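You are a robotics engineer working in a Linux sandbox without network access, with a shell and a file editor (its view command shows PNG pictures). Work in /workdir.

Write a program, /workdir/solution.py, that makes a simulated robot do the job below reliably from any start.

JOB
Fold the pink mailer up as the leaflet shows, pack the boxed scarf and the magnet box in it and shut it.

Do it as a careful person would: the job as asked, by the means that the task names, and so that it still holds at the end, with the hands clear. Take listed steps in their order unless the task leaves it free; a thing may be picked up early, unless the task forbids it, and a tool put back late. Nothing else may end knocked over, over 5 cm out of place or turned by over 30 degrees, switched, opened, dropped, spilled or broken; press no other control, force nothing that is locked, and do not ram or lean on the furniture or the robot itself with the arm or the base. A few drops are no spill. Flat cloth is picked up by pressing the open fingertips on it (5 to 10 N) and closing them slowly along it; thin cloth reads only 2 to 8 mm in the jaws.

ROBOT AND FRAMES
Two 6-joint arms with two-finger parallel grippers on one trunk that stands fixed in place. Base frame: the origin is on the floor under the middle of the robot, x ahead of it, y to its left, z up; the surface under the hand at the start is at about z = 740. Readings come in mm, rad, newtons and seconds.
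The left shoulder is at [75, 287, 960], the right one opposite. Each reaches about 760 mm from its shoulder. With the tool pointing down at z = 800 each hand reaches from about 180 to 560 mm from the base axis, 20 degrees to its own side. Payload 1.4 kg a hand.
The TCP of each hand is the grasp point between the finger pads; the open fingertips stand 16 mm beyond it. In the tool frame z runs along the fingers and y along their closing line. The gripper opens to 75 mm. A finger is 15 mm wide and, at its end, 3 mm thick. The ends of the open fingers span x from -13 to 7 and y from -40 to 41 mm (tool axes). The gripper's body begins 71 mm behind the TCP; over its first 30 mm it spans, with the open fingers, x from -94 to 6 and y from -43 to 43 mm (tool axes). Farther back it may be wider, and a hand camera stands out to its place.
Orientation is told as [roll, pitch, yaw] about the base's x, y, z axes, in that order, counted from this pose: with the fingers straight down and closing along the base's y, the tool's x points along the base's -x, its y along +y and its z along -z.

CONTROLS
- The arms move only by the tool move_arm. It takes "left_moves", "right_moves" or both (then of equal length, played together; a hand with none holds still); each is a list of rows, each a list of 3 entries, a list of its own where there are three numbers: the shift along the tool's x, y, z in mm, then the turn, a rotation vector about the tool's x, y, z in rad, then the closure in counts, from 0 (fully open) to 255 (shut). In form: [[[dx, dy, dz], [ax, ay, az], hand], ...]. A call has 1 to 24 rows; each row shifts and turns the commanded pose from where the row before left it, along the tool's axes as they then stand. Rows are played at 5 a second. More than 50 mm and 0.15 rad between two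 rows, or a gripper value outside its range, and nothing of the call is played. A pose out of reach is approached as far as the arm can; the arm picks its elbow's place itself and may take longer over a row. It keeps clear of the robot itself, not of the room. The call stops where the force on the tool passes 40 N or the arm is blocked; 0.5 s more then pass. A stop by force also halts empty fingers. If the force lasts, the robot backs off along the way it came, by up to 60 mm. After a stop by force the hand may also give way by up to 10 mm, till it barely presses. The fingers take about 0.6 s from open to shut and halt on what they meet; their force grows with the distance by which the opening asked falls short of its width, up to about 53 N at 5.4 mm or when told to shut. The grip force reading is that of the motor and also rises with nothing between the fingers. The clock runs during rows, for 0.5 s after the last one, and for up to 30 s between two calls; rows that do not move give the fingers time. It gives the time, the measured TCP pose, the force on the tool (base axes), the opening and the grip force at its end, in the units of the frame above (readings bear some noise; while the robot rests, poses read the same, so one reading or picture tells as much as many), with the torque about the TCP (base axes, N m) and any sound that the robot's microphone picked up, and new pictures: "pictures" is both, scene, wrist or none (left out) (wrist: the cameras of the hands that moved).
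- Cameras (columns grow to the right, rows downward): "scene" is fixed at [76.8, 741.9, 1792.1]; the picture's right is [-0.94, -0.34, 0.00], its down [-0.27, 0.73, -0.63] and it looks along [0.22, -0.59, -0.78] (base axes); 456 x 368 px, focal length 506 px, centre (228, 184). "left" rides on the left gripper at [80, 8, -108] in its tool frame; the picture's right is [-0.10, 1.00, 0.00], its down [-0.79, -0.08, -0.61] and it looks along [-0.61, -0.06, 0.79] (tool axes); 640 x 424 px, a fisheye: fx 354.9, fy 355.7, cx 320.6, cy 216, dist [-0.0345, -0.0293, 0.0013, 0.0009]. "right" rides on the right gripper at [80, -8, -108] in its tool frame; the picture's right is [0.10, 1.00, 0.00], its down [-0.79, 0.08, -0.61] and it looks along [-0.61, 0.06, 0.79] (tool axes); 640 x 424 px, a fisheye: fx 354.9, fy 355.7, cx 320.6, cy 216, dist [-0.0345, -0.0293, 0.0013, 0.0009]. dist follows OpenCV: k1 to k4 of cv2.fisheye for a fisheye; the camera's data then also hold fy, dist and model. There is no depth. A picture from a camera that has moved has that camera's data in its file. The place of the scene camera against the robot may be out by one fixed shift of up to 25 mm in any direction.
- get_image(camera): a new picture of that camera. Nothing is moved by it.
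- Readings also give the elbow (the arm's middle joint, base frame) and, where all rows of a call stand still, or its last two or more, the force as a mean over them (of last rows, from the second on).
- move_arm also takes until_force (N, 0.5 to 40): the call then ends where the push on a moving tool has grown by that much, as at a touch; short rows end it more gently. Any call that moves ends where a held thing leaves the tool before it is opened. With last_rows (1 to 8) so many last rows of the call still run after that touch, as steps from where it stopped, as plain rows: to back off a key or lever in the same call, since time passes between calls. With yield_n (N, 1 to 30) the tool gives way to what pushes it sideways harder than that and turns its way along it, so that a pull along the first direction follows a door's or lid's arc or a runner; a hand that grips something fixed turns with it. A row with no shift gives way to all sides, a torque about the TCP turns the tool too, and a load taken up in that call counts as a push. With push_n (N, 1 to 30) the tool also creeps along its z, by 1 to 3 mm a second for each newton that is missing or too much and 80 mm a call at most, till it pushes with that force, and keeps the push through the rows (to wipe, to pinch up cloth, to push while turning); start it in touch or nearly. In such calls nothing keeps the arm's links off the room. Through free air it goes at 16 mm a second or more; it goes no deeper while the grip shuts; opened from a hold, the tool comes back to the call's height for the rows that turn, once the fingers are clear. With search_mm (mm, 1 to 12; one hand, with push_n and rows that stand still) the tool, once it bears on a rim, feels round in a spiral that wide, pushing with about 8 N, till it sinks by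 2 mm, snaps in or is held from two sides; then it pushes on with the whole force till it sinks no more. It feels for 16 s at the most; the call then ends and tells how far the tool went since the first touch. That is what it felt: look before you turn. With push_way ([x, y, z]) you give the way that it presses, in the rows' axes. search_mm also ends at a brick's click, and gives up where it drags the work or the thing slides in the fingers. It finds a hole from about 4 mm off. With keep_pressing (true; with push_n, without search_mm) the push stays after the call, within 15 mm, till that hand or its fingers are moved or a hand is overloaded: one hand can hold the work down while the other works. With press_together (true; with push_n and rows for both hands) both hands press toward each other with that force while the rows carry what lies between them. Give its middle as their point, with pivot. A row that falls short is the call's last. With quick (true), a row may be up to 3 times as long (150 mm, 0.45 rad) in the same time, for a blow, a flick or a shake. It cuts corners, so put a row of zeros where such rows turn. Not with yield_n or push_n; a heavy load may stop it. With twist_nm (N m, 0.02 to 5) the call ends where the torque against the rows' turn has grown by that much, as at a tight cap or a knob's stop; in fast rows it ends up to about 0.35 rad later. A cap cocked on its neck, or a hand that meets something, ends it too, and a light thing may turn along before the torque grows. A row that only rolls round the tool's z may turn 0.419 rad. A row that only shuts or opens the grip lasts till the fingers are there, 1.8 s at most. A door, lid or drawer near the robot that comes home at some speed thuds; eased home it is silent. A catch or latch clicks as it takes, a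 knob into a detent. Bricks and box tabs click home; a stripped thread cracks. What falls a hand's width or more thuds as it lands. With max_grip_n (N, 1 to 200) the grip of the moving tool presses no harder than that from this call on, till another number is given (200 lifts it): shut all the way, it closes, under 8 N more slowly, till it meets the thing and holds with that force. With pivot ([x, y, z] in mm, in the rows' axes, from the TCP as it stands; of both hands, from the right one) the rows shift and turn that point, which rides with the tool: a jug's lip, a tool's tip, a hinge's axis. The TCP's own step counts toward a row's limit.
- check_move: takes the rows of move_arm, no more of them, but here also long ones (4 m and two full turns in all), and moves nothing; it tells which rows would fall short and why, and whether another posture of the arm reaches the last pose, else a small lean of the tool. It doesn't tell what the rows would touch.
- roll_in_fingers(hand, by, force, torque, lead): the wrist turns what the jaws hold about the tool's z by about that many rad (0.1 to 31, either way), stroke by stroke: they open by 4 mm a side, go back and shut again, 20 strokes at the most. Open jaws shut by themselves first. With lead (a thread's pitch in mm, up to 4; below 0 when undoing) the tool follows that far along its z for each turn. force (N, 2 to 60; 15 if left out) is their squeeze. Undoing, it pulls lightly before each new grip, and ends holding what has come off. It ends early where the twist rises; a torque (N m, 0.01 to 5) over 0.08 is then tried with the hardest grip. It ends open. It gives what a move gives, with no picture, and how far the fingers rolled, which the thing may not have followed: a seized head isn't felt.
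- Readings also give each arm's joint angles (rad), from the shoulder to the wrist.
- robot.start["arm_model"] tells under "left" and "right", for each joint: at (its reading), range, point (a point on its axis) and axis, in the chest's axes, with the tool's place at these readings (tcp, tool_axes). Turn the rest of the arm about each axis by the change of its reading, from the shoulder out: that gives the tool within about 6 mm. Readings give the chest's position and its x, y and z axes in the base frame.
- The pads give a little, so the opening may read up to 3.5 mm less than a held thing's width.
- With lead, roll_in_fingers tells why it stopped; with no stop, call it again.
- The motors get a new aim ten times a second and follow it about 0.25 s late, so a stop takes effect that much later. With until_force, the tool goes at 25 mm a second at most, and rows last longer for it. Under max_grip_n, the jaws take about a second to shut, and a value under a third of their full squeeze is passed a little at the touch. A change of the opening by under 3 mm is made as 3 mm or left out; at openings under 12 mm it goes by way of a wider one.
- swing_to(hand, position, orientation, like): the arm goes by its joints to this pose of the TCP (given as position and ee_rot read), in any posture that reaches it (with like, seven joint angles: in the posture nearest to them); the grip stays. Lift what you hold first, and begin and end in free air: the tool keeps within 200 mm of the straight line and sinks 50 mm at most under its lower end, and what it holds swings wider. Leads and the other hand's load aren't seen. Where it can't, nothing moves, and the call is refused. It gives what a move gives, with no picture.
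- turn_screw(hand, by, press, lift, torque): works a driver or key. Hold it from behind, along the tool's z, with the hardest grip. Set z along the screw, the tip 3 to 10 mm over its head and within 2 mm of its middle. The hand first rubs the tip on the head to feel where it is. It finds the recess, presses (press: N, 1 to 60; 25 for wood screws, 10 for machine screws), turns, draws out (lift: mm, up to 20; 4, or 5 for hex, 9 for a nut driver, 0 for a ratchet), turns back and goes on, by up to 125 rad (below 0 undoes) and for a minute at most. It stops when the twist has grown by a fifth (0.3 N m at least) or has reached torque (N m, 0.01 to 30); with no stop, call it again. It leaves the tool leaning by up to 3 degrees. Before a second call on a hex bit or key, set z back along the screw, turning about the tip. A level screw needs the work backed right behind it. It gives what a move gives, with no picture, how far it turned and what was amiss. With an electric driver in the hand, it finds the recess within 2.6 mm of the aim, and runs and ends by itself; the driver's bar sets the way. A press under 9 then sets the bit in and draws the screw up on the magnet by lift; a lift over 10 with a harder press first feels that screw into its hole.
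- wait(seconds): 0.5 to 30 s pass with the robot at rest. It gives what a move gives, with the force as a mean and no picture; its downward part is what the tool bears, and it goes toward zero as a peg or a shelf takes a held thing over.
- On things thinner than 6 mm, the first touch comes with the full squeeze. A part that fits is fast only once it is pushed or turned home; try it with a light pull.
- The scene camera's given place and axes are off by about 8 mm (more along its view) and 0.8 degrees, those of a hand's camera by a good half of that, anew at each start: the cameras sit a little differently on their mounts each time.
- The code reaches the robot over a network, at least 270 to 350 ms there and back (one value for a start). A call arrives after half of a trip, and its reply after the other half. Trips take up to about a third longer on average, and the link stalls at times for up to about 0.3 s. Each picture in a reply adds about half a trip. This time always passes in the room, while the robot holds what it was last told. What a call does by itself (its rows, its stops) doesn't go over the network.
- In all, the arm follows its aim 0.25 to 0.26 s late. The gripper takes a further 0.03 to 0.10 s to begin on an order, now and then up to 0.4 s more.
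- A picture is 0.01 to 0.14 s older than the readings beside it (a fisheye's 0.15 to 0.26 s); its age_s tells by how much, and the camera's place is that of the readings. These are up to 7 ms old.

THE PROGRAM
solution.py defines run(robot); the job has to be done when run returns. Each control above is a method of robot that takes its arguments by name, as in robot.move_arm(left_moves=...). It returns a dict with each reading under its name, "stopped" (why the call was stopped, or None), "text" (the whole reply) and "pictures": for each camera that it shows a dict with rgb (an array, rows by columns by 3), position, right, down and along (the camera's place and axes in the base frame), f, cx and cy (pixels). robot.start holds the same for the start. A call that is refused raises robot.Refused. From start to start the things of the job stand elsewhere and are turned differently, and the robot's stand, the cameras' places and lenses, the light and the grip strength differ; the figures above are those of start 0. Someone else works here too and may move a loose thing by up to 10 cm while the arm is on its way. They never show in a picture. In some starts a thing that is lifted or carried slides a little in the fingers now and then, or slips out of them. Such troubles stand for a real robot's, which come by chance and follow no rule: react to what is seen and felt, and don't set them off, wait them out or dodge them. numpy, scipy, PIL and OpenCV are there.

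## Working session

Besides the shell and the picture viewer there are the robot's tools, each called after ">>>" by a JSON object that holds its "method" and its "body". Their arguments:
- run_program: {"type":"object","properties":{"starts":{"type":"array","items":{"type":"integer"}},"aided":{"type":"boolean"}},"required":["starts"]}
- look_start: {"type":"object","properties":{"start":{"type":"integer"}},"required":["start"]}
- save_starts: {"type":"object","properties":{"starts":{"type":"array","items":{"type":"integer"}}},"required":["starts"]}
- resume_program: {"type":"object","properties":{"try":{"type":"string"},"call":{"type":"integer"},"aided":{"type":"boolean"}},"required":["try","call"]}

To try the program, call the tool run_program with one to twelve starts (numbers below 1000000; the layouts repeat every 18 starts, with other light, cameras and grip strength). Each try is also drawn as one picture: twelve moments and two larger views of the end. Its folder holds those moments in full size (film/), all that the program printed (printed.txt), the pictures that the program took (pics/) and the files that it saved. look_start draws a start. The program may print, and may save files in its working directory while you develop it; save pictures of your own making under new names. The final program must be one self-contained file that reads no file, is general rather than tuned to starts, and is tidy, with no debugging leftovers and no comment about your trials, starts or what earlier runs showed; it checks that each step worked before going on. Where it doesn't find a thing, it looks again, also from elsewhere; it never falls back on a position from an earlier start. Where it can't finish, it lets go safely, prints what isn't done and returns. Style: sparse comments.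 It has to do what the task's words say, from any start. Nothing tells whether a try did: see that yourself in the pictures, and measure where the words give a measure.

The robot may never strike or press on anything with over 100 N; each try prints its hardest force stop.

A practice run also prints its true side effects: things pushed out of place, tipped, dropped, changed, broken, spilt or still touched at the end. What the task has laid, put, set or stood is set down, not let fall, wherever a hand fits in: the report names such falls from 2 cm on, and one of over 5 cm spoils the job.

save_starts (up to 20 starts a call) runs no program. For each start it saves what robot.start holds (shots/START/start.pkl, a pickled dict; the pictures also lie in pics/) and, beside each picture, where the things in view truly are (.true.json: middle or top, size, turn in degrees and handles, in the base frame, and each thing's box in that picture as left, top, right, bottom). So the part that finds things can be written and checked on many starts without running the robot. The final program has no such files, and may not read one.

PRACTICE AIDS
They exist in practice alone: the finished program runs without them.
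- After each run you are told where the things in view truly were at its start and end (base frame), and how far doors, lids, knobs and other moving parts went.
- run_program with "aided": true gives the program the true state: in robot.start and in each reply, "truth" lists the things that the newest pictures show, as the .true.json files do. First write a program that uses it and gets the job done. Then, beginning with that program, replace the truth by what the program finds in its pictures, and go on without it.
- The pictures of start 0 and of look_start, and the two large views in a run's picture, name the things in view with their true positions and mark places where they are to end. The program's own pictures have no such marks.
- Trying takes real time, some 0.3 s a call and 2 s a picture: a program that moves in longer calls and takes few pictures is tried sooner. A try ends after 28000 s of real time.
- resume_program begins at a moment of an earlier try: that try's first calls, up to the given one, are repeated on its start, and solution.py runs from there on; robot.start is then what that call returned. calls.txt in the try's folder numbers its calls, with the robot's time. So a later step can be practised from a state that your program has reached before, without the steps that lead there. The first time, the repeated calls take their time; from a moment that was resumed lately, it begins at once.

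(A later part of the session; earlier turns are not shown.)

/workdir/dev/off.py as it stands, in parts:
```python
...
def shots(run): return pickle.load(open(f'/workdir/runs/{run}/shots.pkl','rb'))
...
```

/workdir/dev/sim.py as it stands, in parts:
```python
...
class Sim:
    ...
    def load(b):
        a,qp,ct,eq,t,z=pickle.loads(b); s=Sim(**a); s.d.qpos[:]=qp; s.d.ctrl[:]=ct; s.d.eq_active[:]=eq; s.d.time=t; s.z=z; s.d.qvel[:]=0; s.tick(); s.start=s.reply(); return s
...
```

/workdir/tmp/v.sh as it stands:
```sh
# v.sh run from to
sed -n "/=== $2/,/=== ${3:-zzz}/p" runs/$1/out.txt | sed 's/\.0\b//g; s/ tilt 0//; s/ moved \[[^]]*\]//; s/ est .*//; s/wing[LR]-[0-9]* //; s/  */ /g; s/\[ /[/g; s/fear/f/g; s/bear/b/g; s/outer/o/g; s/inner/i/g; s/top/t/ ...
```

```bash
cd /workdir && cat dev/dev.py dev/x9.py dev/x10.py dev/model.py mk.sh
```

```text
# ---- development only: truth, logs, resume, replica
import pickle, sys, glob, traceback, os
np.set_printoptions(precision=1, suppress=True, linewidth=170)
TN = {'front wall': 'front', 'back wall': 'back', 'lid': 'lid', 'tuck flap': 'tuck'}
for _a, _b in (('left', 'L'), ('right', 'R')):
    TN.update({_a + ' ' + k: v + _b for k, v in (('front ear', 'fear'), ('back ear', 'bear'), ('outer wall', 'outer'), ('wall top', 'top'), ('inner wall', 'inner'), ('lid wing', 'wing'))})
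IDS = {(385, 270): 0, (508, 365): 1, (441, 331): 2, (455, 356): 3, (388, 288): 4, (502, 302): 5, (438, 378): 6, (431, 229): 7, (367, 272): 8, (460, 415): 9, (496, 217): 10, (449, 257): 11, (518, 343): 12, (505, 341): 13, (527, 293): 14, (498, 335): 15, (524, 275): 16, (457, 341): 17}
def start_id(robot):
    for t in robot.start.get('truth', []):
        if t['name'] == 'boxed scarf': return IDS.get((int(t['centre'][0]), int(t['centre'][1])))
def brief(a): return ' '.join(f'{k}{v:.0f}' for k, v in a.items() if abs(v) > 1.5)
def overlay(view, camera, angles, k=2):
    im = cv2.resize(view.rgb[..., ::-1], None, fx=k, fy=k, interpolation=cv2.INTER_CUBIC); S = Sight(view)
    i, local, _, _, pink = S.outline(camera, angles); at = S.place(camera, angles, i, local)[2]
    for p, c in zip((at + .5) * k - .5, pink): cv2.circle(im, (int(p[0] * 16), int(p[1] * 16)), 20, (255, 0, 0) if c else (0, 120, 255), -1, cv2.LINE_AA, 4)
    return im
class Tap:
    def __init__(s, robot): s.r = robot; s.start = robot.start; s.n = 0; s.Refused = robot.Refused; s.truth = {}; s.things = {}; s.eat(robot.start)
    def eat(s, r):
        if 'sim' in r: s.truth = dict(r['sim']['ang']); s.sim = r['sim']
        for t in r.get('truth', []):
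            if 'now' in t: s.truth[TN[t['name'][12:]]] = t['now']
            else: s.things[t['name']] = t
    def __getattr__(s, name):
        f = getattr(s.r, name)
        if not callable(f): return f
        def call(**kw):
            r = f(**kw); s.n += 1; s.eat(r)
            for l in r['text'].split('\n'):
                if l and not l.startswith(('clock', 'left_', 'right_', 'chest', 'left joints', 'right joints', 'stops so far')) and name != 'get_image': print('   !', s.n, l[:200])
            return r
        return call
class Dev(Job):
    AIDED = True
    def __init__(s, robot):
        s.replica = 'sim' in robot.start
        super().__init__(Tap(robot)); s.shots = []; s.states = []; s.id = start_id(robot); s.done = None; s.rng = np.random.default_rng(1)
        if not s.replica and robot.start['clock'] > 0:
            for f in sorted(glob.glob('/workdir/runs/*/states.pkl'))[::-1]:
                hit = [z for z in pickle.load(open(f, 'rb')) if abs(z['clock'] - robot.start['clock']) < .11 and np.allclose(z['pos'], robot.start['left_position'] + robot.start['right_position'], atol=.6)]
                if hit: s.restore(hit[-1]); print('resumed', f, s.done); break
            else: raise SystemExit('no state')
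    def state(s, name):
        return dict(done=name, n=s.robot.n, id=s.id, truth=dict(s.robot.truth), things=s.robot.things, clock=s.last['clock'], pos=s.last['left_position'] + s.last['right_position'],
                    rig=pickle.dumps({k: v for k, v in s.__dict__.items() if k in s.KEEP}), arms=pickle.dumps([{k: v for k, v in a.__dict__.items() if k != 'rig'} for a in s.arms]))
    KEEP = ('bias', 'drift', 'mailer', 'angles', 'heard', 'spread', 'first')
    def restore(s, z):
        s.__dict__.update(pickle.loads(z['rig'])); s.done, s.robot.n, s.id = z['done'], z['n'], z['id']; s.robot.truth = {**z['truth'], **s.robot.truth}; s.robot.things = {**z['things'], **s.robot.things}
        for a, d in zip(s.arms, pickle.loads(z['arms'])): a.__dict__.update(d)
    def mark(s, name):
        s.last = s.robot.wait(seconds=.5); z = s.state(name); print(f'=== {name} call {s.robot.n} t {s.last["clock"]:.0f}', brief(s.robot.truth or s.angles))
        if s.replica:
            z['sim'] = s.robot.r.dump(); print('   hits', ' '.join(f'{k}={v[0]:.0f}@{v[1]}' for k, v in s.robot.r.hits.items())); s.robot.r.hits.clear(); z['frame'] = len(s.robot.r.film or []); print('   frame', z['frame'])
        s.states.append(z)
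    def save(s):
        if not s.replica: pickle.dump(s.states, open('states.pkl', 'wb')); pickle.dump(s.shots, open('shots.pkl', 'wb'))
    def true_mailer(s):
        if s.replica: M = s.robot.sim['M']; return frame(rz(math.degrees(math.atan2(M[1, 0], M[0, 0]))), [*M[:2, 3], 740])
        if 'pink mailer' not in s.robot.things: return s.mailer
        t = s.robot.things['pink mailer']; return frame(rz(t['yaw'] + 90), [*t['centre'][:2], 740])
    def where(s):
        if s.replica: M = s.robot.sim['M']; return f'M {M[:2,3].round()} {math.degrees(math.atan2(M[1,0],M[0,0])):.0f} tilt {math.degrees(math.acos(min(1,M[2,2]))):.0f}'
        t = s.robot.things.get('pink mailer'); return f"M {t['centre'][:2]} {t['yaw']+90:.0f} tilt {t['tilt']}" if t else ''
    def note(s, arm, text='', pic=True):
        if pic and not s.replica:
            r = s.robot.get_image(camera=arm.name); s.shots.append(dict(n=s.robot.n, arm=arm.name, pic=r['pictures'][arm.name], camera=inv(s.mailer) @ arm.in_base() @ arm.lens, lens=arm.lens, truth=dict(s.robot.truth), note=text, things=dict(s.robot.things)))
        print(f' {s.robot.n}' + (f' f{len(s.robot.r.film)}' if s.replica else ''), f'{arm.name[0]} {text} tip', arm.tip(), 'o', arm.opening, 'g', s.last.get(arm.name + '_grip_force'), 'F', s.last[arm.name + '_contact_force'], brief(s.robot.truth), s.where())
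    def gap(s, arm, g):
        a, d = np.degrees(np.linalg.norm(rv(g[:3, :3]))), np.linalg.norm(g[:3, 3])
        print(f' {s.robot.n} {arm.name[0]} gap {a:.1f} {d:.1f}' + (' RESYNC' if a > 1.72 or d > 9 else ''))
    def true_item(s, name):
        if s.replica: M = s.robot.sim['items'][name]; return frame(rz(math.degrees(math.atan2(M[1, 0], M[0, 0]))), M[:3, 3]), math.degrees(math.acos(min(1, M[2, 2])))
        t = s.robot.things.get(name, dict(yaw=0, centre=(0, 0, 0), tilt=0)); return frame(rz(t['yaw']), t['centre']), t['tilt']
    def find(s, arm, name, around, reach):
        if s.replica:
            s.last = s.robot.wait(seconds=.5); sim = s.robot.sim; V = arm.in_base() @ inv(sim['hand'][arm.name]) @ sim['items'][name]
            U = frame(rz(math.degrees(math.atan2(V[1, 0], V[0, 0]))), V[:3, 3] + UP * ITEMS[name][2] / 2)
            if np.linalg.norm(U[:2, 3] - around[:2]) > reach: U = None
        else:
            pic = s.robot.get_image(camera=arm.name)['pictures'][arm.name]; view = View(pic); camera = arm.in_base() @ arm.lens
            U, q = spot(view, camera, gripper_mask(view, arm.lens, arm.opening), ITEMS[name], around, reach)
            s.shots.append(dict(n=s.robot.n, arm=arm.name, pic=pic, base=camera, lens=arm.lens, opening=arm.opening, item=name, around=around, reach=reach, U=U, q=q, things=dict(s.robot.things), truth=dict(s.robot.truth), camera=inv(s.mailer) @ camera))
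            print(f'    q {q:.2f}', end='')
            if q < .42: U = None
        T, tilt = s.true_item(name); yaw = lambda U: round(math.degrees(math.atan2(U[1, 0], U[0, 0])) % 180)
        print(f' {s.robot.n} {arm.name[0]} find {name}', *(() if U is None else (U[:3, 3], yaw(U))), 'true', T[:3, 3], yaw(T), 'tilt', round(tilt), 'in box', apply(inv(s.true_mailer()), T[:3, 3]))
        return U
    def lies_inside(s, arm, name, top):
        if s.replica: return np.linalg.norm(apply(inv(s.true_mailer()), s.true_item(name)[0][:3, 3])[:2]) < 30
        s.note(arm, 'inside ' + name); return super().lies_inside(arm, name, top)
    def survey(s):
        if s.replica:
            s.mailer = s.true_mailer(); s.go({a: [pose((-30, 110, 110), 10, 15, 180)] for a in s.arms}, still=1)
            for a in s.arms: s.look(a)
        else: super().survey()
    def calibrate(s):
        print('survey', s.mailer[:2, 3], round(math.degrees(math.asin(s.mailer[1, 0]))), s.where()); super().calibrate()
    def picture(s, arm):
        r = s.robot.get_image(camera=arm.name); s.pic = r['pictures'][arm.name]
        s.fresh = {TN[t['name'][12:]]: t['now'] for t in r.get('truth', []) if 'now' in t}
        return View(s.pic)
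    def look(s, arm, *mishaps):
        before = arm.tip(); text = ''
        if s.replica:
            s.last = s.robot.wait(seconds=.5); sim = s.robot.sim; s.angles.update(sim['ang']); found = True
            U = inv(s.true_mailer()) @ sim['hand'][arm.name] @ frame(rm(s.rng.normal(size=3) * .003), s.rng.normal(size=3) * .5); s.fuse(arm, U)
        else:
            z = dict(arm=arm.name, camera=inv(s.mailer) @ arm.in_base() @ arm.lens, lens=arm.lens, prior=dict(s.angles), spread=dict(s.spread), drift=s.drift, mishaps=mishaps, opening=arm.opening, by=[f.name for f in traceback.extract_stack()[-4:-1]], mailer=s.mailer, base=arm.in_base() @ arm.lens)
            found = super().look(arm, *mishaps); r = s.fit
            z.update(n=s.robot.n, pic=s.pic, truth=dict(s.robot.truth), fresh=s.fresh, things=dict(s.robot.things), fit=r, found=found); s.shots.append(z)
            text = f"{r['hits'].sum():.0f}/{r['shown'].sum():.0f}" + ('' if found else ' NOTFOUND')
            bad = {k: v for k, v in s.fresh.items() if abs(v - s.angles[k]) > 5}
            if bad: text += ' WRONG ' + ' '.join(f'{k}{s.angles[k]:.0f}/{v:.0f}' for k, v in bad.items())
            if s.AIDED and s.fresh and s.done in s.LATE and (not found or any(abs(v - s.angles[k]) > 12 for k, v in bad.items())):
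                s.angles.update(s.fresh); text += ' FALLBACK'
        print(f' {s.robot.n} {arm.name[0]} look', text, 'tip', arm.tip(), 'moved', arm.tip() - before, brief(s.robot.truth or s.angles), s.where(), '' if s.replica else f'est {s.mailer[:2, 3].round()} {math.degrees(math.asin(s.mailer[1, 0])):.0f}')
        return found
    LATE = ('s_pack', 's_centre', 's_wings', 's_crease', 's_tuck', 's_in')
def harness(robot, body, cls=Dev):
    keep = sys.stdout; sys.stdout = open('out.txt', 'w', buffering=1); job = None
    try: job = cls(robot); body(job)
    except BaseException: traceback.print_exc(file=sys.stdout, limit=-4); print(traceback.format_exc()[-300:], file=keep)
    finally:
        if job: job.save()
        sys.stdout.close(); sys.stdout = keep

def s_survey(j): j.survey(); j.square(nearer_only=True); j.first = int(j.mailer[1, 3] > 5)
def s_back(j): j.back_wall(j.arms[j.first])
def s_front(j):
    j.front_wall(j.arms[j.first])
    if j.replica: preset(j, 83, front=88); preset(j, 83, back=74); preset(j, lid=0)
def s_ears1(j): w = j.arms[j.first]; j.hold_floor(w.other); j.fold_ears(w); j.park(w); j.unhold(w.other)
def s_ears2(j): w = j.arms[j.first].other; j.hold_floor(w.other); j.fold_ears(w, 84)
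def s_side1(j): w = j.arms[j.first]; j.fold_side(w.other); j.unhold(w); w.expect(fear=(82, 14)); j.hold_wall(w.other)
def s_side2(j): j.fold_side(j.arms[j.first])
def s_seat(j):
    w = j.arms[j.first]; j.lean_lid(w); j.leave_wall(w.other)
    for a in (w, w.other): j.inspect(a); j.park(a)
def s_pack(j): j.pack('boxed scarf', CARD); j.pack('magnet box', CARD + 18)
def s_centre(j): j.centre()
def s_wings(j): j.fold_wings()
def s_crease(j): j.crease_wings()
def s_tuck(j): j.fold_tuck(j.left)
def s_in(j): j.tuck_in(j.left)
def s_shut(j): j.shut_lid(j.left)
STEPS = [s_survey, s_back, s_front, s_ears1, s_ears2, s_side1, s_side2, s_seat, s_pack, s_centre, s_wings, s_crease, s_tuck, s_in, s_shut]
def body(j, until=None):
    names = [f.__name__ for f in STEPS]
    for f in STEPS[names.index(j.done) + 1 if j.done else 0:]:
        f(j); j.mark(f.__name__)
        if f.__name__ == until: break
def run(robot): harness(robot, body)
exec(open('/workdir/dev/x9.py').read().replace('def run(robot)', 'def run0(robot)'))
def run(robot):
    def b(j):
        names = [f.__name__ for f in STEPS]; f = STEPS[names.index(j.done) + 1]; f(j); j.mark(f.__name__)
    harness(robot, b)


# The mailer's die line in its own frame: origin under the middle of the floor panel, x toward the lid.
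CARD = 2.7
TABLE = 740.0
WALL_X, WALL_Y, WALL_H, TOP_W, INNER_H = 54.0, 88.0, 61.3, 7.0, 58.4
EAR_Y, WING_Y, LID_L, TUCK_L = 85.3, 77.5, 104.4, 54.3


def die_line():
    """name: (parent, point on the crease, crease axis, outline); a third number 1 starts a cut edge."""
    notch = [(-114.3 + 10.5 * math.sin(a), -10.5 * math.cos(a), 1) for a in np.linspace(0, math.pi, 7)]
    corner = [(259, 71.6, 1), (266.5, 67.3, 1), (272, 61, 1), (274, 55, 1)]
    panels = {
        'floor': (None, (0, 0), (1, 0), [(-54, -88, 0), (54, -88, 0), (54, 88, 0), (-54, 88, 0)]),
        'front': ('floor', (-54, 0), (0, 1),
                  [(-54, -85.3, 0), (-54, 85.3, 0), (-114.3, 85.3, 1)] + notch[::-1] + [(-114.3, -85.3, 0)]),
        'back': ('floor', (54, 0), (0, -1), [(54, -85.3, 0), (115.3, -85.3, 0), (115.3, 85.3, 0), (54, 85.3, 0)]),
        'lid': ('back', (115.3, 0), (0, -1), [(115.3, -77.5, 0), (219.7, -77.5, 0), (219.7, 77.5, 0), (115.3, 77.5, 0)]),
        'tuck': ('lid', (219.7, 0), (0, -1),
                 [(219.7, -72.3, 1)] + [(x, -y, c) for x, y, c in corner] + corner[::-1] + [(219.7, 72.3, 0)])}
    half = {
        'fear': ('front', 85.3, [(-57, 85.3, 1), (-57, 130.5, 1), (-61, 134.5, 1), (-96.5, 134.5, 1), (-110.8, 110, 1),
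                                 (-112.5, 85.3, 0)]),
        'bear': ('back', 85.3, [(57, 85.3, 1), (57, 130.5, 1), (61, 134.5, 1), (97.2, 134.5, 1), (111.3, 110, 1),
                                (112.8, 85.3, 0)]),
        'outer': ('floor', 88, [(-55.3, 88, 1), (-55.3, 149.3, 0), (55.3, 149.3, 1), (55.3, 88, 0)]),
        'top': ('outer', 149.3, [(-51.4, 149.3, 1), (-51.1, 156.3, 0), (51.1, 156.3, 1), (51.4, 149.3, 0)]),
        'inner': ('top', 156.3, [(-51.1, 156.3, 1), (-48.3, 214.7, 1), (-39, 214.7, 0), (-17, 214.7, 1), (17, 214.7, 0),
                                 (39, 214.7, 1), (48.3, 214.7, 1), (51.1, 156.3, 0)]),
        'wing': ('lid', 77.5, [(117.3, 77.5, 0), (119.7, 88.3, 1), (125.2, 98.6, 1), (136, 110.5, 1), (149.4, 121, 1),
                               (161.8, 128.7, 1), (194.5, 128.7, 1), (212.6, 77.5, 0)])}
    for s in (1, -1):
        for name, (parent, y, outline) in half.items():
            panels[part(name, s)] = (part(parent, s) if parent in half else parent, (0, s * y), (s, 0),
                                     [(a, s * b, c) for a, b, c in outline])
    return panels


def part(name, s):
    return name + ('L' if s > 0 else 'R')


PANELS = die_line()
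CREASES = [n for n in PANELS if n != 'floor']


def fold(angles):
    """Each panel's move from the flat blank to these crease angles (degrees)."""
    out = {'floor': np.eye(4)}
    for name in CREASES:
        parent, at, axis, _ = PANELS[name]
        R, p = rm(vec(*axis, 0) * math.radians(angles.get(name, 0))), vec(*at, CARD / 2)
        out[name] = out[parent] @ frame(R, p - R @ p)
    return out
cd /workdir/dev; cat kin.py cam.py model.py eye.py rig.py job.py dev.py $1.py > ../solution.py
```

```bash
cd /workdir && W=170 sh tmp/v.sh 038_start0 s_ears2
```

```text
=== s_ears2 call 217 t 464 fR94 fL87 F90 bR90 B89 bL96
 218 r gap 0.9 3.9
 219 r look 267/319 WRONG fL99/87 tip [4.4 190.1 115.2] fR94 fL87 F90 bR90 B89 bL96 M [407,-95] 0
 221 r look 146/188 WRONG fL99/87 tip [6.9 206.5 26.8] fR94 fL87 F90 bR90 B89 bL96 M [407,-95] 0
 225 r down tip [1.3 196.4 5.7] o 55.5 g 0.1 F [3.9,0.7,-0.1] fR94 fL87 F90 bR90 B89 bL96 M [407,-96] 0
 226 r preloaded tip [1.7 184.6 2.5] o 56.2 g 3.3 F [-4.8,-6.8,2.8] fR94 fL87 F90 bR90 B89 bL96 M [407,-96] 0
 228 r pried tip [2.6 145.3 83.1] o 55.8 g 1.1 F [-0.6,-3,-2.6] fR94 fL87 oR17 tR36 F90 iR14 bR90 B89 bL96 M [408,-96] 0
 230 r look 164/206 WRONG fL97/87 tip [-4.7 204.8 94. ] fR94 fL87 oR17 tR13 F90 bR90 B89 bL96 M [408,-96] 0
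 232 r look 246/311 WRONG fL97/87 tip [-11.8 231. 18.1] fR94 fL87 tR13 F90 bR90 B89 bL96 M [408,-96] 0
 235 r roll tip [-12.6 99.2 75.9] o 64.2 g 0.4 F [2.6,-1.9,2] fR94 fL84 oR81 tR42 F90 iR8 bR90 B89 bL96 M [410,-94] 1
 236 r look 178/200 WRONG fL97/84 bL103/96 tip [-18.8 106.3 74.6] fR94 fL84 oR81 tR42 F90 iR8 bR90 B89 bL96 M [410,-94] 1
 237 r roll tip [-10.4 74. 12.1] o 30.1 g 0.9 F [-4,-2.2,4.3] fR93 fL83 oR90 tR99 F90 iR60 bR90 B89 bL96 M [410,-95] 1
 238 r roll tip [-9.3 83.3 14.6] o 8.6 g 32.5 F [5.9,2.5,-9] fR90 fL83 oR90 tR70 F90 iR110 bR90 B89 bL96 M [411,-94] 1
 239 r pinched tip [-9.3 83.3 14.7] o 8.6 g 32.7 F [4,2,-9.1] fR90 fL83 oR90 tR70 F90 iR110 bR90 B89 bL96 M [411,-94] 1
 244 r look 110/123 WRONG fL97/83 bL103/96 tip [-29. 81.1 83.5] fR90 fL83 oR90 tR69 F90 iR109 bR90 B89 bL96 M [411,-95] 1
 247 r landed tip [-29. 82.5 68.4] o 1.3 g 0 F [-2.7,-0.5,9.9] fR90 fL82 oR90 tR70 F90 iR109 bR90 B89 bL96 M [411,-95] 1
 248 r pressed 11 tip [-29.1 82.8 68. ] o 1.3 g 0.2 F [0,-0.2,13.8] fR90 fL82 oR90 tR70 F90 iR109 bR90 B89 bL96 M [411,-95] 1
 249 r pressed 17 tip [-29.6 82.3 67.4] o 1.3 g 0 F [-0.7,-0.7,18.4] fR90 fL82 oR90 tR70 F90 iR109 bR90 B89 bL96 M [411,-95] 1
 250 r pressed 22 tip [-29.9 82.4 66.8] o 1.2 g 0.1 F [-1.7,-1.2,22.9] fR90 fL82 oR90 tR70 F89 iR109 bR90 B89 bL96 M [411,-95] 1
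 251 r pressed 26 tip [-30.3 82.6 65.9] o 1.2 g 0 F [-2.4,-2,26.2] fR90 fL82 oR90 tR70 F89 iR109 bR90 B89 bL96 M [411,-95] 1
 252 r pressed 30 tip [-32.1 83.4 62.5] o 1.2 g 0.1 F [-4.5,-2.8,28.5] fR90 fL82 oR90 tR70 F89 iR109 bR90 B89 bL96 M [411,-95] 1
 254 r roll tip [-16.6 106.7 72.1] o 64.1 g 0 F [-0.8,0.5,1.9] fR90 fL82 oR90 tR69 F89 iR109 bR90 B89 bL96 M [411,-95] 1
 255 r roll tip [-12.7 80. 11.6] o 30.1 g 0 F [-3,-2,1.9] fR90 fL82 oR90 tR69 F89 iR109 bR90 B89 bL96 M [411,-95] 1
 256 r roll tip [-11.5 86. 14.5] o 8.6 g 31.1 F [3.5,1.5,-4.4] fR90 fL82 oR90 tR69 F89 iR111 bR90 B89 bL96 M [411,-95] 1
 257 r pinched tip [-11.5 86. 14.5] o 8.6 g 30.6 F [3.6,1.1,-3.1] fR90 fL82 oR90 tR69 F89 iR111 bR90 B89 bL96 M [411,-95] 1 tilt 1
 262 r look 106/126 WRONG fL97/82 iR108/65 bL103/96 tR72/52 oR90/52 tip [-29.1 84.3 82.7] fR89 fL82 oR52 tR52 F89 iR65 bR89 B89 bL96 M [412,-95] 1
 266 r landed tip [-28.3 81.3 66.7] o 1.6 g 0.1 F [-0.3,-0.8,11] fR89 fL82 oR51 tR53 F89 iR67 bR89 B89 bL96 M [412,-96] 1
 267 r pressed 11 tip [-28.2 81.6 66.7] o 1.6 g 0.1 F [0.5,0.4,11] fR90 fL82 oR52 tR52 F89 iR68 bR90 B89 bL96 M [412,-96] 1
 268 r pressed 17 tip [-28.5 81.7 65.7] o 1.6 g 0.1 F [-0.5,-0.5,18.6] fR92 fL81 oR52 tR50 F89 iR70 bR92 B89 bL96 M [412,-96] 1
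 269 r pressed 22 tip [-28.7 81.6 65.1] o 1.6 g 0 F [-1.4,-0.7,21.9] fR94 fL81 oR52 tR49 F89 iR71 bR94 B89 bL96 M [412,-96] 1
 270 r pressed 26 tip [-29.5 81.7 63.3] o 1.6 g 0.1 F [-3.3,-2.1,25.9] fR97 fL81 oR53 tR48 F89 iR72 bR97 B89 bL96 M [412,-96] 1
 271 r pressed 30 tip [-31.8 82.1 60. ] o 1.6 g 0 F [-4.1,-1.8,30.3] fR100 fL80 oR53 tR48 F89 iR72 bR100 B89 bL96 M [412,-96] 1
 273 r roll tip [-15.6 107.2 72.6] o 64.5 g 0.1 F [-1.7,0.5,2.6] fR94 fL80 oR43 tR52 F89 iR66 bR90 B89 bL96 M [412,-96] 1
 274 r roll tip [-14.8 77.4 11.3] o 30.1 g 0 F [-5.4,-1,5.5] fR95 fL80 oR14 tR100 F88 iR82 bR95 B88 bL96 M [412,-96] 1
 275 r roll tip [-9. 85.8 14.9] o 2.1 g 53.1 F [4.5,2.8,0.3] fR91 fL80 oR18 tR88 F88 iR95 bR91 B88 bL96 M [412,-96] 1
 276 r pinched tip [-9. 85.9 14.9] o 2.1 g 52.9 F [5,3,0.4] fR91 fL80 oR18 tR87 F88 iR96 bR91 B88 bL96 M [412,-96] 1
 281 r look 118/142 WRONG fL96/80 bL104/96 fR90/96 iR108/94 bR90/96 tR72/88 oR90/26 tip [-29. 80.5 83.7] fR96 fL80 oR26 tR88 F88 iR94 bR96 B86 bL96 M [412,-96] 1
 285 r landed tip [-27.9 82.1 63.2] o 2.1 g 0.1 F [-0.1,0.2,2.2] fR96 fL80 oR26 tR88 F88 iR93 bR96 B86 bL96 M [412,-96] 1
 286 r pressed 11 tip [-14.5 79.4 54.2] o 2.2 g 0.5 F [1.1,0.7,5.8] fR98 fL80 oR27 tR88 F88 iR92 bR98 B86 bL96 M [413,-96] 1
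 287 r pressed 17 tip [-6.3 77.2 45.9] o 2.3 g 1.3 F [2.3,0.2,9] fR100 fL74 oR26 tR88 F91 iR91 bR100 B86 bL96 M [413,-96] 1
 288 r pressed 22 tip [-2.3 70.6 35.5] o 2.6 g 2.5 F [2.2,0.5,14.7] fR107 fL73 oR25 tR86 F91 iR87 bR108 B85 bL96 M [412,-96] 1
 289 r pressed 26 tip [-4.3 62.9 26.6] o 3 g 4.9 F [0.4,3.5,18.9] fR118 fL73 oR24 tR84 F91 iR83 bR120 B90 bL96 M [412,-96] 1
 290 r pressed 30 tip [-4.3 59.7 16.6] o 3.1 g 4.5 F [0.2,5.5,23.8] fR125 fL72 oR27 tR69 F92 iR63 bR126 B89 bL96 M [413,-97] 1
 292 r roll tip [-16.7 109.4 57.1] o 64.1 g 0 F [2.3,1.4,-1.9] fR89 fL78 oR4 tR35 F72 iR32 bR90 B86 bL96 M [413,-97] 1
TraceB (most recent call last):
 File "solution.py",line 1615,in harness
 try: job = cls(robot); body(job)
 ~~~~^^^^^
 File "solution.py",line 1644,in body
 f(j); j.mark(f.__name__)
 ~^^^
 File "solution.py",line 1628,in s_side1
 def s_side1(j): w = j.arms[j.first]; j.fold_side(w.other); j.unhold(w); w.expect(f=(82,14)); j.hold_wall(w.other)
 ~~~~~~~~~~~^^^^^^^^^
 File "solution.py",line 1201,in fold_side
 raise Trouble('a side wall did not latch')
<run_path>.Trouble: a side wall did not latch
```

```bash
cd /workdir && for s in 3 7 9; do echo "##### $s"; W=150 sh tmp/v.sh 038_start$s s_ears2 | grep -v 'look\|gap\|File\|~~\|^ *def \|raise\| down \|preloaded' | sed 's/ M \[.*//' | head -42; done
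```

```text
##### 3
=== s_ears2 call 241 t 504 fR88 F90 fL99 bR86 B89 bL85
 253 l pried tip [-0.8 144.9 87.5] o 56 g 1 F [0.7,2.7,-4] fR88 F90 fL99 bR86 B89 oL20 iL14 tL31 bL85
 260 l roll tip [-14.3 101.3 75.6] o 64.2 g 0 F [-5,2,3] fR88 F90 fL98 bR86 B88 oL88 iL5 tL24 bL89
 262 l roll tip [-6.5 75. 13.9] o 28 g 2.8 F [-5.1,3.2,5.4] fR88 F90 fL94 bR86 B87 oL90 iL60 tL98 bL90
 263 l roll tip [-5.1 83.6 15. ] o 8.4 g 58.2 F [4.7,-3.7,-6.6] fR88 F90 fL90 bR86 B87 oL90 iL111 tL69 bL90
 264 l pinched tip [-5.1 83.5 15.1] o 8.4 g 58.3 F [3.5,-2.2,-6.7] fR88 F90 fL90 bR86 B87 oL90 iL111 tL69 bL90
 272 l landed tip [-28.5 81.6 67.8] o 2.8 g 0.6 F [-1.4,0.9,10.4] fR88 F90 fL90 bR86 B87 oL90 iL109 tL69 bL90
 273 l pressed 11 tip [-28.4 81.8 67.6] o 2.8 g 0.1 F [-3.2,1,11.1] fR88 F90 fL90 bR86 B87 oL90 iL109 tL70 bL90
 274 l pressed 17 tip [-29. 81.8 66.8] o 2.8 g 0.2 F [-0.6,0.6,19.7] fR88 F90 fL90 bR86 B87 oL90 iL109 tL70 bL90
 275 l pressed 22 tip [-29. 82.1 66.3] o 2.8 g 0.1 F [-2.1,1.7,24] fR88 F90 fL90 bR86 B87 oL90 iL109 tL70 bL90
 276 l pressed 26 tip [-29.6 82. 65.8] o 2.8 g 0 F [-3.2,2.4,25.5] fR88 F90 fL90 bR86 B87 oL90 iL109 tL69 bL90
 277 l pressed 30 tip [-31.3 83.5 61.4] o 2.8 g 0 F [-2.8,2.7,28.6] fR88 F90 fL90 bR86 B87 oL90 iL110 tL69 bL90
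 279 l roll tip [-17.7 102.6 68.6] o 64.2 g 0.1 F [3.7,0,-1.9] fR88 F90 fL90 bR86 B87 oL90 iL109 tL69 bL90
 280 l roll tip [-10.7 74.5 10.1] o 29.6 g 0.3 F [-4.3,3.4,2.2] fR88 F90 fL90 bR86 B87 oL88 iL88 tL73 bL89
 281 l roll tip [-10.4 83.1 12.6] o 8.8 g 17.2 F [4.1,-2.7,-7.8] fR88 F90 fL90 bR86 B86 oL90 iL112 tL68 bL90
 282 l pinched tip [-10.5 83.1 12.8] o 8.8 g 17.4 F [3,-2,-7.5] fR88 F90 fL90 bR86 B86 oL90 iL112 tL68 bL90
 291 l landed tip [-28.1 79.8 65.3] o 1.8 g 0.4 F [0.9,0.5,11.8] fR88 F90 fL89 bR85 B86 oL52 iL68 tL52 bL87
 292 l pressed 11 tip [-28.1 79.5 65.3] o 1.8 g 0.1 F [1.6,-0.3,12.8] fR88 F90 fL89 bR85 B86 oL53 iL69 tL50 bL88
 293 l pressed 17 tip [-28.1 79.3 64.3] o 1.8 g 0.8 F [-1.3,0.9,18.8] fR88 F90 fL89 bR85 B86 oL54 iL71 tL49 bL93
 294 l pressed 22 tip [-27.6 79.5 63.6] o 1.8 g 0.2 F [-2.7,0.6,22.3] fR88 F90 fL92 bR85 B86 oL55 iL72 tL47 bL98
 295 l pressed 26 tip [-28. 79.5 62.7] o 1.8 g 0.5 F [-2.8,1.4,25.8] fR88 F90 fL96 bR85 B86 oL55 iL72 tL47 bL101
 296 l pressed 30 tip [-30.9 80.4 58.6] o 1.8 g 0.4 F [-4.7,1.2,28] fR88 F90 fL99 bR85 B87 oL56 iL72 tL47 bL103
 298 l roll tip [-25.3 105.7 64.4] o 64.4 g 0.2 F [3.5,1.6,0.4] fR88 F90 fL97 bR85 B87 oL33 iL66 tL59 bL83
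 299 l roll tip [-10.3 67.5 11.4] o 29.6 g 0 F [-3.8,1.6,1.6] fR88 F89 fL100 bR85 B88 oL28 iL96 tL82 bL100
 300 l roll tip [-10.1 81.4 15. ] o 2 g 57.9 F [1.8,0.1,0.5] fR88 F89 fL91 bR85 B86 oL16 iL100 tL78 bL91
 301 l pinched tip [-10.2 81.4 15. ] o 2 g 57.9 F [3.1,-0.7,-0.1] fR88 F89 fL91 bR85 B86 oL16 iL100 tL78 bL91
 309 l landed tip [-29.4 81.3 61.7] o 1.6 g 0.1 F [-0.8,0.5,2.7] fR88 F89 fL96 bR85 B86 oL25 iL100 tL79 bL96
 310 l pressed 11 tip [-27.3 78.7 58.6] o 1.6 g 0 F [0.1,-0.2,15] fR88 F92 fL103 bR85 B84 oL26 iL96 tL78 bL102
 311 l pressed 17 tip [-27.4 79.4 58.1] o 1.6 g 0.1 F [0.4,-0.1,18.2] fR88 F92 fL104 bR85 B84 oL26 iL96 tL78 bL102
 312 l pressed 22 tip [-27.3 79.3 57.9] o 1.6 g 0 F [-1.7,0.5,24.4] fR88 F92 fL104 bR85 B84 oL26 iL95 tL78 bL102
 313 l pressed 26 tip [-28.1 79.5 56.3] o 1.6 g 0.1 F [-3.1,1.8,24.8] fR88 F93 fL104 bR85 B84 oL26 iL95 tL78 bL102
 314 l pressed 30 tip [-30.6 81.3 52.1] o 1.6 g 0.2 F [-3.8,1.3,28.6] fR88 F93 fL105 bR85 B84 oL26 iL95 tL78 bL102
 316 l roll tip [-24.6 102.8 63.7] o 64 g 0.3 F [2,-0.2,0.2] fR88 F90 fL96 bR85 B84 oL29 iL65 tL61 bL86
TraceB (most recent call last):
 try: job = cls(robot); body(job)
 f(j); j.mark(f.__name__)
 ~^^^
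<run_path>.Trouble: a side wall did not latch
##### 7
=== s_ears2 call 226 t 478 fL60 fR103 bR92 F89 bL96 B89
 237 r pried tip [2.3 140.6 80.3] o 55.5 g 0.2 F [-0.8,-0.3,-4] fL60 iR-2 fR103 bR92 F89 bL96 B89
 248 r pried tip [4.6 140.6 80.4] o 55.7 g 1 F [0.3,-2.5,-3.4] fL61 iR14 tR49 oR12 fR103 bR92 F88 bL96 B89
 255 r roll tip [-11.1 100.2 75.3] o 64.4 g 0 F [5.1,-1.9,-0.6] fL61 iR8 tR40 oR84 fR103 bR92 F88 bL96 B89
 257 r roll tip [-6.3 80.2 12.8] o 28.3 g 5.6 F [-7.1,-3.7,10.8] fL61 iR61 tR98 oR90 fR92 bR91 F88 bL96 B89
 258 r roll tip [-6.2 88.4 15.3] o 8.6 g 53.1 F [5.5,-0.6,-5.6] fL66 iR112 tR68 oR90 fR90 bR90 F88 bL96 B89
 259 r pinched tip [-6.2 88.4 15.2] o 8.6 g 53.1 F [2,-2.8,-3.6] fL66 iR112 tR68 oR90 fR90 bR90 F88 bL96 B89
 268 r landed tip [-29. 81.4 66. ] o 1.3 g 0.1 F [-0.7,-0.9,11] fL63 iR65 tR54 oR51 fR91 bR89 F88 bL96 B89
 269 r pressed 11 tip [-28.9 81.3 66. ] o 1.3 g 0.1 F [1,-0.6,13.3] fL63 iR66 tR54 oR51 fR92 bR90 F88 bL96 B89
 270 r pressed 17 tip [-29.6 81. 65. ] o 1.3 g 0.1 F [-0.6,-1.3,19.1] fL63 iR68 tR52 oR52 fR94 bR92 F88 bL96 B89
 271 r pressed 22 tip [-29.9 80.8 64.4] o 1.3 g 0 F [-2.4,-0.7,24.4] fL63 iR68 tR52 oR52 fR97 bR95 F88 bL96 B89
 272 r pressed 26 tip [-30.3 80.4 63.6] o 1.3 g 0.2 F [-2.6,-1.9,26.3] fL63 iR69 tR51 oR52 fR100 bR98 F88 bL96 B89
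 273 r pressed 30 tip [-32.7 80.4 59.9] o 1.3 g 0 F [-3.7,-1.7,27.9] fL63 iR69 tR51 oR53 fR102 bR101 F88 bL96 B89
 275 r roll tip [-14. 105.2 73.2] o 63.8 g 0.2 F [-2.7,0.3,2.7] fL63 iR62 tR52 oR47 fR103 bR91 F88 bL96 B89
 276 r roll tip [-10.6 112.4 12.8] o 62.1 g 52.8 F [-3.6,-11.6,7.1] fL75 iR88 tR81 oR17 fR153 bR98 F81 bL96 B89
 277 r roll tip [-10.1 112.6 16.1] o 62.1 g 52.2 F [-0.3,-5.5,0.3] fL76 iR89 tR77 oR19 fR147 bR100 F79 bL96 B87
 278 r pinched tip [-10.1 112.6 16.1] o 62.1 g 52.4 F [0.3,-5.8,-0.8] fL76 iR89 tR77 oR19 fR147 bR100 F79 bL96 B86
 287 r landed tip [-19.1 82.8 64.3] o 62.1 g 52.5 F [6.6,0.2,-0.8] fL78 iR89 tR14 oR66 fR103 oL3 bR92 F76 bL96 B73
 288 r pressed 11 tip [-21.4 91.1 51.4] o 62.1 g 52.7 F [6.1,-2.9,13.9] fL75 iR89 tR24 oR60 fR103 bR92 F76 bL96 B73
 289 r pressed 17 tip [-23.8 91.6 49.6] o 62.1 g 52.6 F [5.9,-2.6,18.7] fL75 iR89 tR24 oR60 fR103 bR92 F76 bL96 B73
 290 r pressed 22 tip [-24.1 91.8 48.9] o 62.1 g 52.8 F [4.5,-2.7,23.2] fL75 iR89 tR24 oR60 fR103 bR92 F76 bL96 B73
 291 r pressed 26 tip [-25.2 92.2 46.3] o 62.1 g 52.3 F [4.1,-3.8,25.3] fL75 iR90 tR24 oR59 fR103 bR91 F76 bL96 B73
 292 r pressed 30 tip [-25.8 92.5 44.6] o 62.1 g 51.8 F [3,-4,34.1] fL75 iR90 tR24 oR59 fR103 bR91 F76 bL96 B73
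 294 r roll tip [-20.8 106.8 68. ] o 64.2 g 0.2 F [-0.9,-0.7,1.9] fL76 iR61 tR31 oR48 fR103 bR92 F76 bL96 B73
 ! 295 stped in row 11 (right hand): the force on the tool passed its limit at 46 N (the readings are from after the st); the commanded pose is now th
 297 r roll tip [-12.5 76.1 35.9] o 56.6 g 42.9 F [-4.5,-0.8,2.6] fL38 iR119 tR-5 oR72 fR103 bR150 F84 bL96 B85
 ! 298 stped in row 11 (right hand): the force on the tool passed its limit at 46 N (the readings are from after the st); the commanded pose is now th
 300 r roll tip [-8.7 79.6 29.4] o 58.3 g 51.5 F [-7.2,-1.6,13.8] fL30 iR111 tR3 oR74 fR103 bR161 F92 bL96 B90
 301 r pinched tip [-8.6 79.6 29.4] o 58.3 g 51.6 F [-7.2,-1.7,13.2] fL30 iR111 tR3 oR74 fR103 bR160 F92 bL96 B90
 310 r landed tip [-17.8 82.1 64.5] o 57.6 g 47.2 F [5.8,-0.3,-1.2] fL56 iR113 oR66 fR103 oL13 bR96 F80 bL96 B88
 311 r pressed 11 tip [-23.4 85.2 47.3] o 57.4 g 46.7 F [7.2,0,0.1] fL46 iR113 oR72 fR105 oL9 bR96 F80 bL96 B88
 312 r pressed 17 tip [-24.7 86.2 30.5] o 57.4 g 46.7 F [5.7,0.1,3.1] fL42 iR114 tR-2 oR78 fR121 oL7 bR96 F84 bL96 B88
 313 r pressed 22 tip [-25.9 84.3 22.1] o 56.8 g 43.5 F [3.5,-0.3,23.2] fL42 iR117 tR-6 oR82 fR129 oL7 bR96 F86 bL96 B88
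 314 r pressed 26 tip [-26.9 84.2 19.1] o 56.6 g 43.4 F [4.6,0.1,24.5] fL42 iR118 tR-7 oR82 fR130 oL7 bR96 F87 bL96 B88
 315 r pressed 30 tip [-27. 84.2 17. ] o 56.6 g 42.1 F [2.3,2.4,32.1] fL42 iR120 tR-8 oR82 fR131 oL6 bR96 F88 bL96 B88
 317 r roll tip [-26.8 105.8 64. ] o 64 g 0.2 F [-1.7,1.5,-1.2] fL45 iR70 tR8 oR44 fR98 oL7 bR85 F87 bL96 B88
TraceB (most recent call last):
 try: job = cls(robot); body(job)
 f(j); j.mark(f.__name__)
 ~^^^
<run_path>.Trouble: a side wall did not latch
##### 9
=== s_ears2 call 238 t 490 fL86 fR92 F91 bL91 bR89 B88
 249 l pried tip [4.9 138.1 87.1] o 55.8 g 0 F [-0.5,-0.4,-3.4] fL86 fR92 F90 bL91 bR89 B88
 260 l pried tip [5.8 136.2 82. ] o 55.8 g 0 F [0.7,0.7,-3.7] fL86 fR92 tL2 F90 iL-2 bL91 bR89 B88
 271 l pried tip [2.2 146.2 80.7] o 56.1 g 1.2 F [1,3.1,-2.4] fL86 fR92 oL19 tL28 F90 iL14 bL91 bR89 B88
 278 l roll tip [-11. 108.3 71.6] o 64.3 g 0.1 F [2,1.7,1.9] fL89 fR92 oL84 tL24 F89 iL4 bL91 bR89 B88
 280 l roll tip [-5.7 72.1 12. ] o 29.9 g 1.8 F [-5.1,0.3,3.3] fL89 fR92 oL89 tL98 F89 iL62 bL90 bR89 B88
 281 l roll tip [-3. 81.9 13.8] o 8.5 g 55.4 F [-0.4,-4.2,-4.2] fL90 fR91 oL90 tL71 F89 iL109 bL90 bR89 B87
 282 l pinched tip [-3. 82. 13.9] o 8.5 g 55.3 F [0.4,-4,-3.1] fL90 fR91 oL90 tL71 F89 iL109 bL90 bR89 B87
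 ! 291 heard: click,click
 291 l landed tip [-26.3 81.4 65.5] o 1.7 g 0.1 F [-0.2,0.7,9.9] fL90 fR86 oL90 tL81 F89 iL98 bL90 bR89 B88
 292 l pressed 11 tip [-26.4 81.4 65.2] o 1.7 g 0 F [0.5,-1,12.6] fL90 fR86 oL90 tL82 F89 iL98 bL90 bR89 B88
 303 l wall held tip [-12.3 87. 32.5] o 8.8 g 55.1 F [0.4,-0.3,3.3] fL90 fR86 oL90 tL82 F89 iL99 bL90 bR89 B88
 306 l holding tip [-12.7 86.6 30. ] o 8.8 g 54.8 F [-4,0.5,24.2] fL90 fR86 oL90 tL82 F89 iL99 bL90 bR89 B88
=== s_side1 call 307 t 610 fL90 fR86 oL90 tL82 F89 iL99 bL90 bR89 B88
 318 r pried tip [3.7 147.5 83.9] o 56.1 g 0.9 F [-0.5,-2.5,-2.7] fL90 fR86 oL90 tL82 F89 oR18 tR34 iL99 iR14 bL90 bR89 B88
 325 r roll tip [-8.2 102.5 78.2] o 64.3 g 0 F [-4.9,-3.9,1.4] fL90 fR89 oL90 tL82 F89 oR85 tR28 iL98 iR6 bL90 bR89 B88
 327 r roll tip [-1.5 75.8 19.2] o 29.9 g 1.2 F [-0.7,-1.7,4.7] fL90 fR90 oL90 tL82 F89 oR90 tR99 iL98 iR57 bL90 bR90 B88
 328 r roll tip [-1.1 85.7 19.7] o 8.5 g 55.2 F [3.7,3.6,-1] fL90 fR90 oL90 tL82 F89 oR90 tR73 iL98 iR107 bL90 bR90 B88
 329 r pinched tip [-1.1 85.7 19.7] o 8.5 g 54.6 F [4.1,2.7,-2.4] fL90 fR90 oL90 tL82 F89 oR90 tR73 iL98 iR107 bL90 bR90 B88
 338 r landed tip [-27.9 81.3 67.7] o 3.1 g 0 F [1.1,2.7,11.9] fL90 fR90 oL90 tL82 F89 oR90 tR70 iL98 iR108 bL90 bR90 B88
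 339 r pressed 11 tip [-28.5 81.2 67.2] o 3.1 g 0 F [1.6,1.1,13.8] fL90 fR90 oL90 tL82 F89 oR90 tR70 iL98 iR108 bL90 bR90 B88
 340 r pressed 17 tip [-28.5 81.8 66.2] o 3.1 g 0 F [-0.7,-0.2,19.6] fL90 fR90 oL90 tL82 F89 oR90 tR70 iL98 iR108 bL90 bR90 B88
 341 r pressed 22 tip [-28.8 81.5 65.3] o 3.1 g 0.1 F [-2,-1.6,23.8] fL90 fR90 oL90 tL82 F89 oR90 tR70 iL98 iR108 bL90 bR90 B88
 342 r pressed 26 tip [-29.2 82.3 64.5] o 3.1 g 0 F [-2.5,-2,26.8] fL90 fR90 oL90 tL82 F89 oR90 tR70 iL98 iR108 bL90 bR90 B88
 343 r pressed 30 tip [-31.1 83.6 60. ] o 3.1 g 0.1 F [-3.2,-2.5,26.5] fL90 fR90 oL90 tL82 F89 oR90 tR70 iL98 iR108 bL90 bR90 B88
 345 r roll tip [-17.7 106. 63.5] o 64.3 g 0 F [3.1,3.2,-3.4] fL90 fR90 oL90 tL82 F89 oR90 tR70 iL98 iR108 bL90 bR90 B88
 346 r roll tip [-9.8 75.3 7.8] o 29.9 g 0.3 F [-4.7,-4.6,1.6] fL90 fR89 oL90 tL82 F89 oR88 tR73 iL98 iR87 bL90 bR89 B88
 347 r roll tip [-8.8 85.4 7.9] o 8.5 g 33.9 F [6.2,7.2,-6.7] fL90 fR90 oL90 tL82 F89 oR90 tR70 iL98 iR110 bL90 bR90 B88
 348 r pinched tip [-8.8 85.4 8. ] o 8.5 g 33.4 F [6.3,6,-5.6] fL90 fR90 oL90 tL82 F89 oR90 tR70 iL98 iR110 bL90 bR90 B88
 357 r landed tip [-27.7 81.5 67.1] o 1.4 g 0.3 F [-0.2,-0.3,8.9] fL90 fR90 oL90 tL82 F89 oR90 tR70 iL98 iR108 bL90 bR90 B88
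 358 r pressed 11 tip [-27.8 81.7 66.7] o 1.4 g 0.2 F [1.8,0.9,11.3] fL90 fR90 oL90 tL82 F89 oR90 tR70 iL98 iR108 bL90 bR90 B88
 359 r pressed 17 tip [-28.5 81.7 65.7] o 1.4 g 0.1 F [-0.4,-1.2,18.5] fL90 fR90 oL90 tL82 F89 oR90 tR70 iL98 iR108 bL90 bR90 B88
 360 r pressed 22 tip [-28.1 82.3 64.8] o 1.4 g 0.1 F [-2.2,-1.7,23.1] fL90 fR90 oL90 tL82 F89 oR90 tR70 iL98 iR108 bL90 bR90 B88
 361 r pressed 26 tip [-28.2 82.8 63.9] o 1.4 g 0 F [-2.8,-2.8,26.5] fL90 fR90 oL90 tL82 F89 oR90 tR70 iL98 iR108 bL90 bR90 B88
 362 r pressed 30 tip [-30.2 84.1 59.8] o 1.4 g 0 F [-2.9,-2.5,26.7] fL90 fR90 oL90 tL82 F89 oR90 tR70 iL98 iR108 bL90 bR90 B88
 364 r roll tip [-16.9 106.2 64.2] o 64.3 g 0.1 F [4.2,2.8,-3] fL90 fR90 oL90 tL82 F89 oR90 tR70 iL98 iR108 bL90 bR90 B88
 365 r roll tip [-8.2 75.1 7.4] o 30.3 g 0.3 F [-4.3,-4.5,1.5] fL90 fR89 oL90 tL82 F89 oR88 tR72 iL98 iR87 bL90 bR89 B88
 366 r roll tip [-10. 84.9 8.1] o 8.5 g 55.4 F [7,5.8,0.1] fL90 fR90 oL90 tL82 F89 oR90 tR69 iL98 iR111 bL90 bR90 B88
 367 r pinched tip [-10.1 85. 8.1] o 8.5 g 54.8 F [6.3,5.2,0.4] fL90 fR90 oL90 tL82 F89 oR90 tR69 iL98 iR111 bL90 bR90 B88
 376 r landed tip [-28.8 82.2 65.9] o 2 g 0.5 F [0.1,0.4,9.7] fL90 fR89 oL90 tL82 F89 oR51 tR54 iL98 iR66 bL90 bR89 B88
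 377 r pressed 11 tip [-28.9 82.3 65.4] o 2 g 0 F [0.5,1.4,13.1] fL90 fR90 oL90 tL82 F89 oR52 tR53 iL98 iR67 bL90 bR91 B88
 378 r pressed 17 tip [-28.9 82.5 64.4] o 2 g 0 F [-0.4,0.9,18.4] fL90 fR92 oL90 tL82 F89 oR52 tR51 iL98 iR69 bL90 bR93 B88
```

```bash
cd /workdir && cat > tmp/foot.py <<'E'
import pickle,glob,sys,math,numpy as np
def foot(t,s):
    o,a,b=[t.get(k+s,0) for k in('outer','top','inner')]
    y,z=88,1.35
    for L,ang in((61.3,o),(7,o+a),(58.4,o+a+b)):
        y+=L*math.cos(math.radians(ang)); z+=L*math.sin(math.radians(ang))
    e=math.radians(o+a+b)
    return o,a,b,y+4*math.cos(e),z+4*math.sin(e)
for f in sorted(glob.glob(sys.argv[1]+'/shots.pkl')):
    S=pickle.load(open(f,'rb')); print(f); last={}
    for z in S:
        t=z['truth']
        for s in 'LR':
            r=foot(t,s)
            if r[1]+r[2]>165 and r[0]>80 and np.abs(np.array(r)-last.get(s,0)).max()>.15:
                last[s]=np.array(r); print('  ',z['n'],s,z.get('note') or z.get('by',['?'])[-1],'o %.1f t %.1f i %.1f  y %.2f z %.2f'%r,'ears %.1f %.1f F %.1f B %.1f'%(t['fear'+s],t['bear'+s],t['front'],t['back']))
E
python tmp/foot.py 'runs/038_*'; python tmp/foot.py 'runs/037_*'
```

```text
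runs/038_start0/shots.pkl
   244 R land_on_ridge o 89.9 t 69.4 i 109.1  y 79.82 z 2.75 ears 89.5 89.5 F 89.6 B 88.7
runs/038_start12/shots.pkl
runs/038_start13/shots.pkl
runs/038_start3/shots.pkl
   269 L land_on_ridge o 89.9 t 69.4 i 109.2  y 79.93 z 2.75 ears 89.5 89.5 F 90.2 B 86.6
runs/038_start7/shots.pkl
runs/038_start9/shots.pkl
   287 L land_on_ridge o 89.7 t 76.0 i 103.1  y 80.23 z 1.99 ears 89.5 89.5 F 89.2 B 87.1
   298 L take_wall o 89.6 t 81.5 i 97.7  y 80.21 z 1.35 ears 89.5 89.5 F 89.2 B 88.0
   303 L wall held o 89.8 t 81.8 i 98.6  y 81.51 z 1.27 ears 89.5 89.5 F 89.2 B 88.1
   318 L pried o 90.0 t 81.8 i 98.6  y 81.51 z 1.25 ears 89.6 89.6 F 89.3 B 88.1
   326 L raise_side o 90.4 t 82.0 i 98.3  y 81.40 z 1.18 ears 90.0 90.0 F 89.3 B 88.2
   334 L land_on_ridge o 90.4 t 82.2 i 98.2  y 81.50 z 1.16 ears 90.0 90.0 F 89.3 B 88.2
   334 R land_on_ridge o 89.8 t 69.5 i 108.9  y 79.71 z 2.75 ears 89.5 89.5 F 89.3 B 88.2
   353 R land_on_ridge o 89.9 t 69.4 i 109.1  y 79.82 z 2.75 ears 89.5 89.5 F 89.3 B 88.2
   372 L land_on_ridge o 90.3 t 82.4 i 98.0  y 81.50 z 1.14 ears 89.8 89.8 F 89.4 B 88.2
runs/037_start0/shots.pkl
   289 R latched o 89.6 t 90.4 i 90.0  y 81.43 z 0.25 ears 89.5 89.5 F 88.6 B 88.7
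   295 R inspect o 89.6 t 90.6 i 89.8  y 81.43 z 0.22 ears 89.5 89.5 F 88.6 B 88.7
runs/037_start10/shots.pkl
   350 R latched o 90.1 t 87.9 i 92.5  y 81.44 z 0.50 ears 89.7 89.7 F 88.2 B 88.3
   359 R inspect o 89.9 t 87.9 i 92.6  y 81.55 z 0.52 ears 89.5 89.5 F 88.0 B 88.4
   369 R pried o 89.6 t 87.9 i 92.6  y 81.54 z 0.55 ears 89.5 89.5 F 88.0 B 88.4
   399 R inspect o 89.8 t 87.8 i 92.7  y 81.55 z 0.54 ears 89.5 89.5 F 88.3 B 88.6
   405 R swept o 89.6 t 87.8 i 92.7  y 81.54 z 0.57 ears 89.5 89.5 F 88.3 B 88.7
runs/037_start13/shots.pkl
runs/037_start16/shots.pkl
   326 R latched o 89.5 t 90.2 i 90.3  y 81.54 z 0.28 ears 89.4 89.5 F 87.4 B 88.1
   332 R inspect o 89.6 t 90.7 i 89.8  y 81.54 z 0.21 ears 89.5 89.5 F 87.7 B 88.2
runs/037_start2/shots.pkl
   283 R latched o 89.9 t 89.8 i 90.7  y 81.54 z 0.29 ears 89.5 89.5 F 86.9 B 88.1
   295 R swept o 89.7 t 90.0 i 90.5  y 81.54 z 0.29 ears 89.5 89.5 F 87.8 B 88.2
   320 R roll_side o 90.0 t 90.1 i 90.4  y 81.54 z 0.24 ears 89.5 89.6 F 88.9 B 88.4
runs/037_start9/shots.pkl
```

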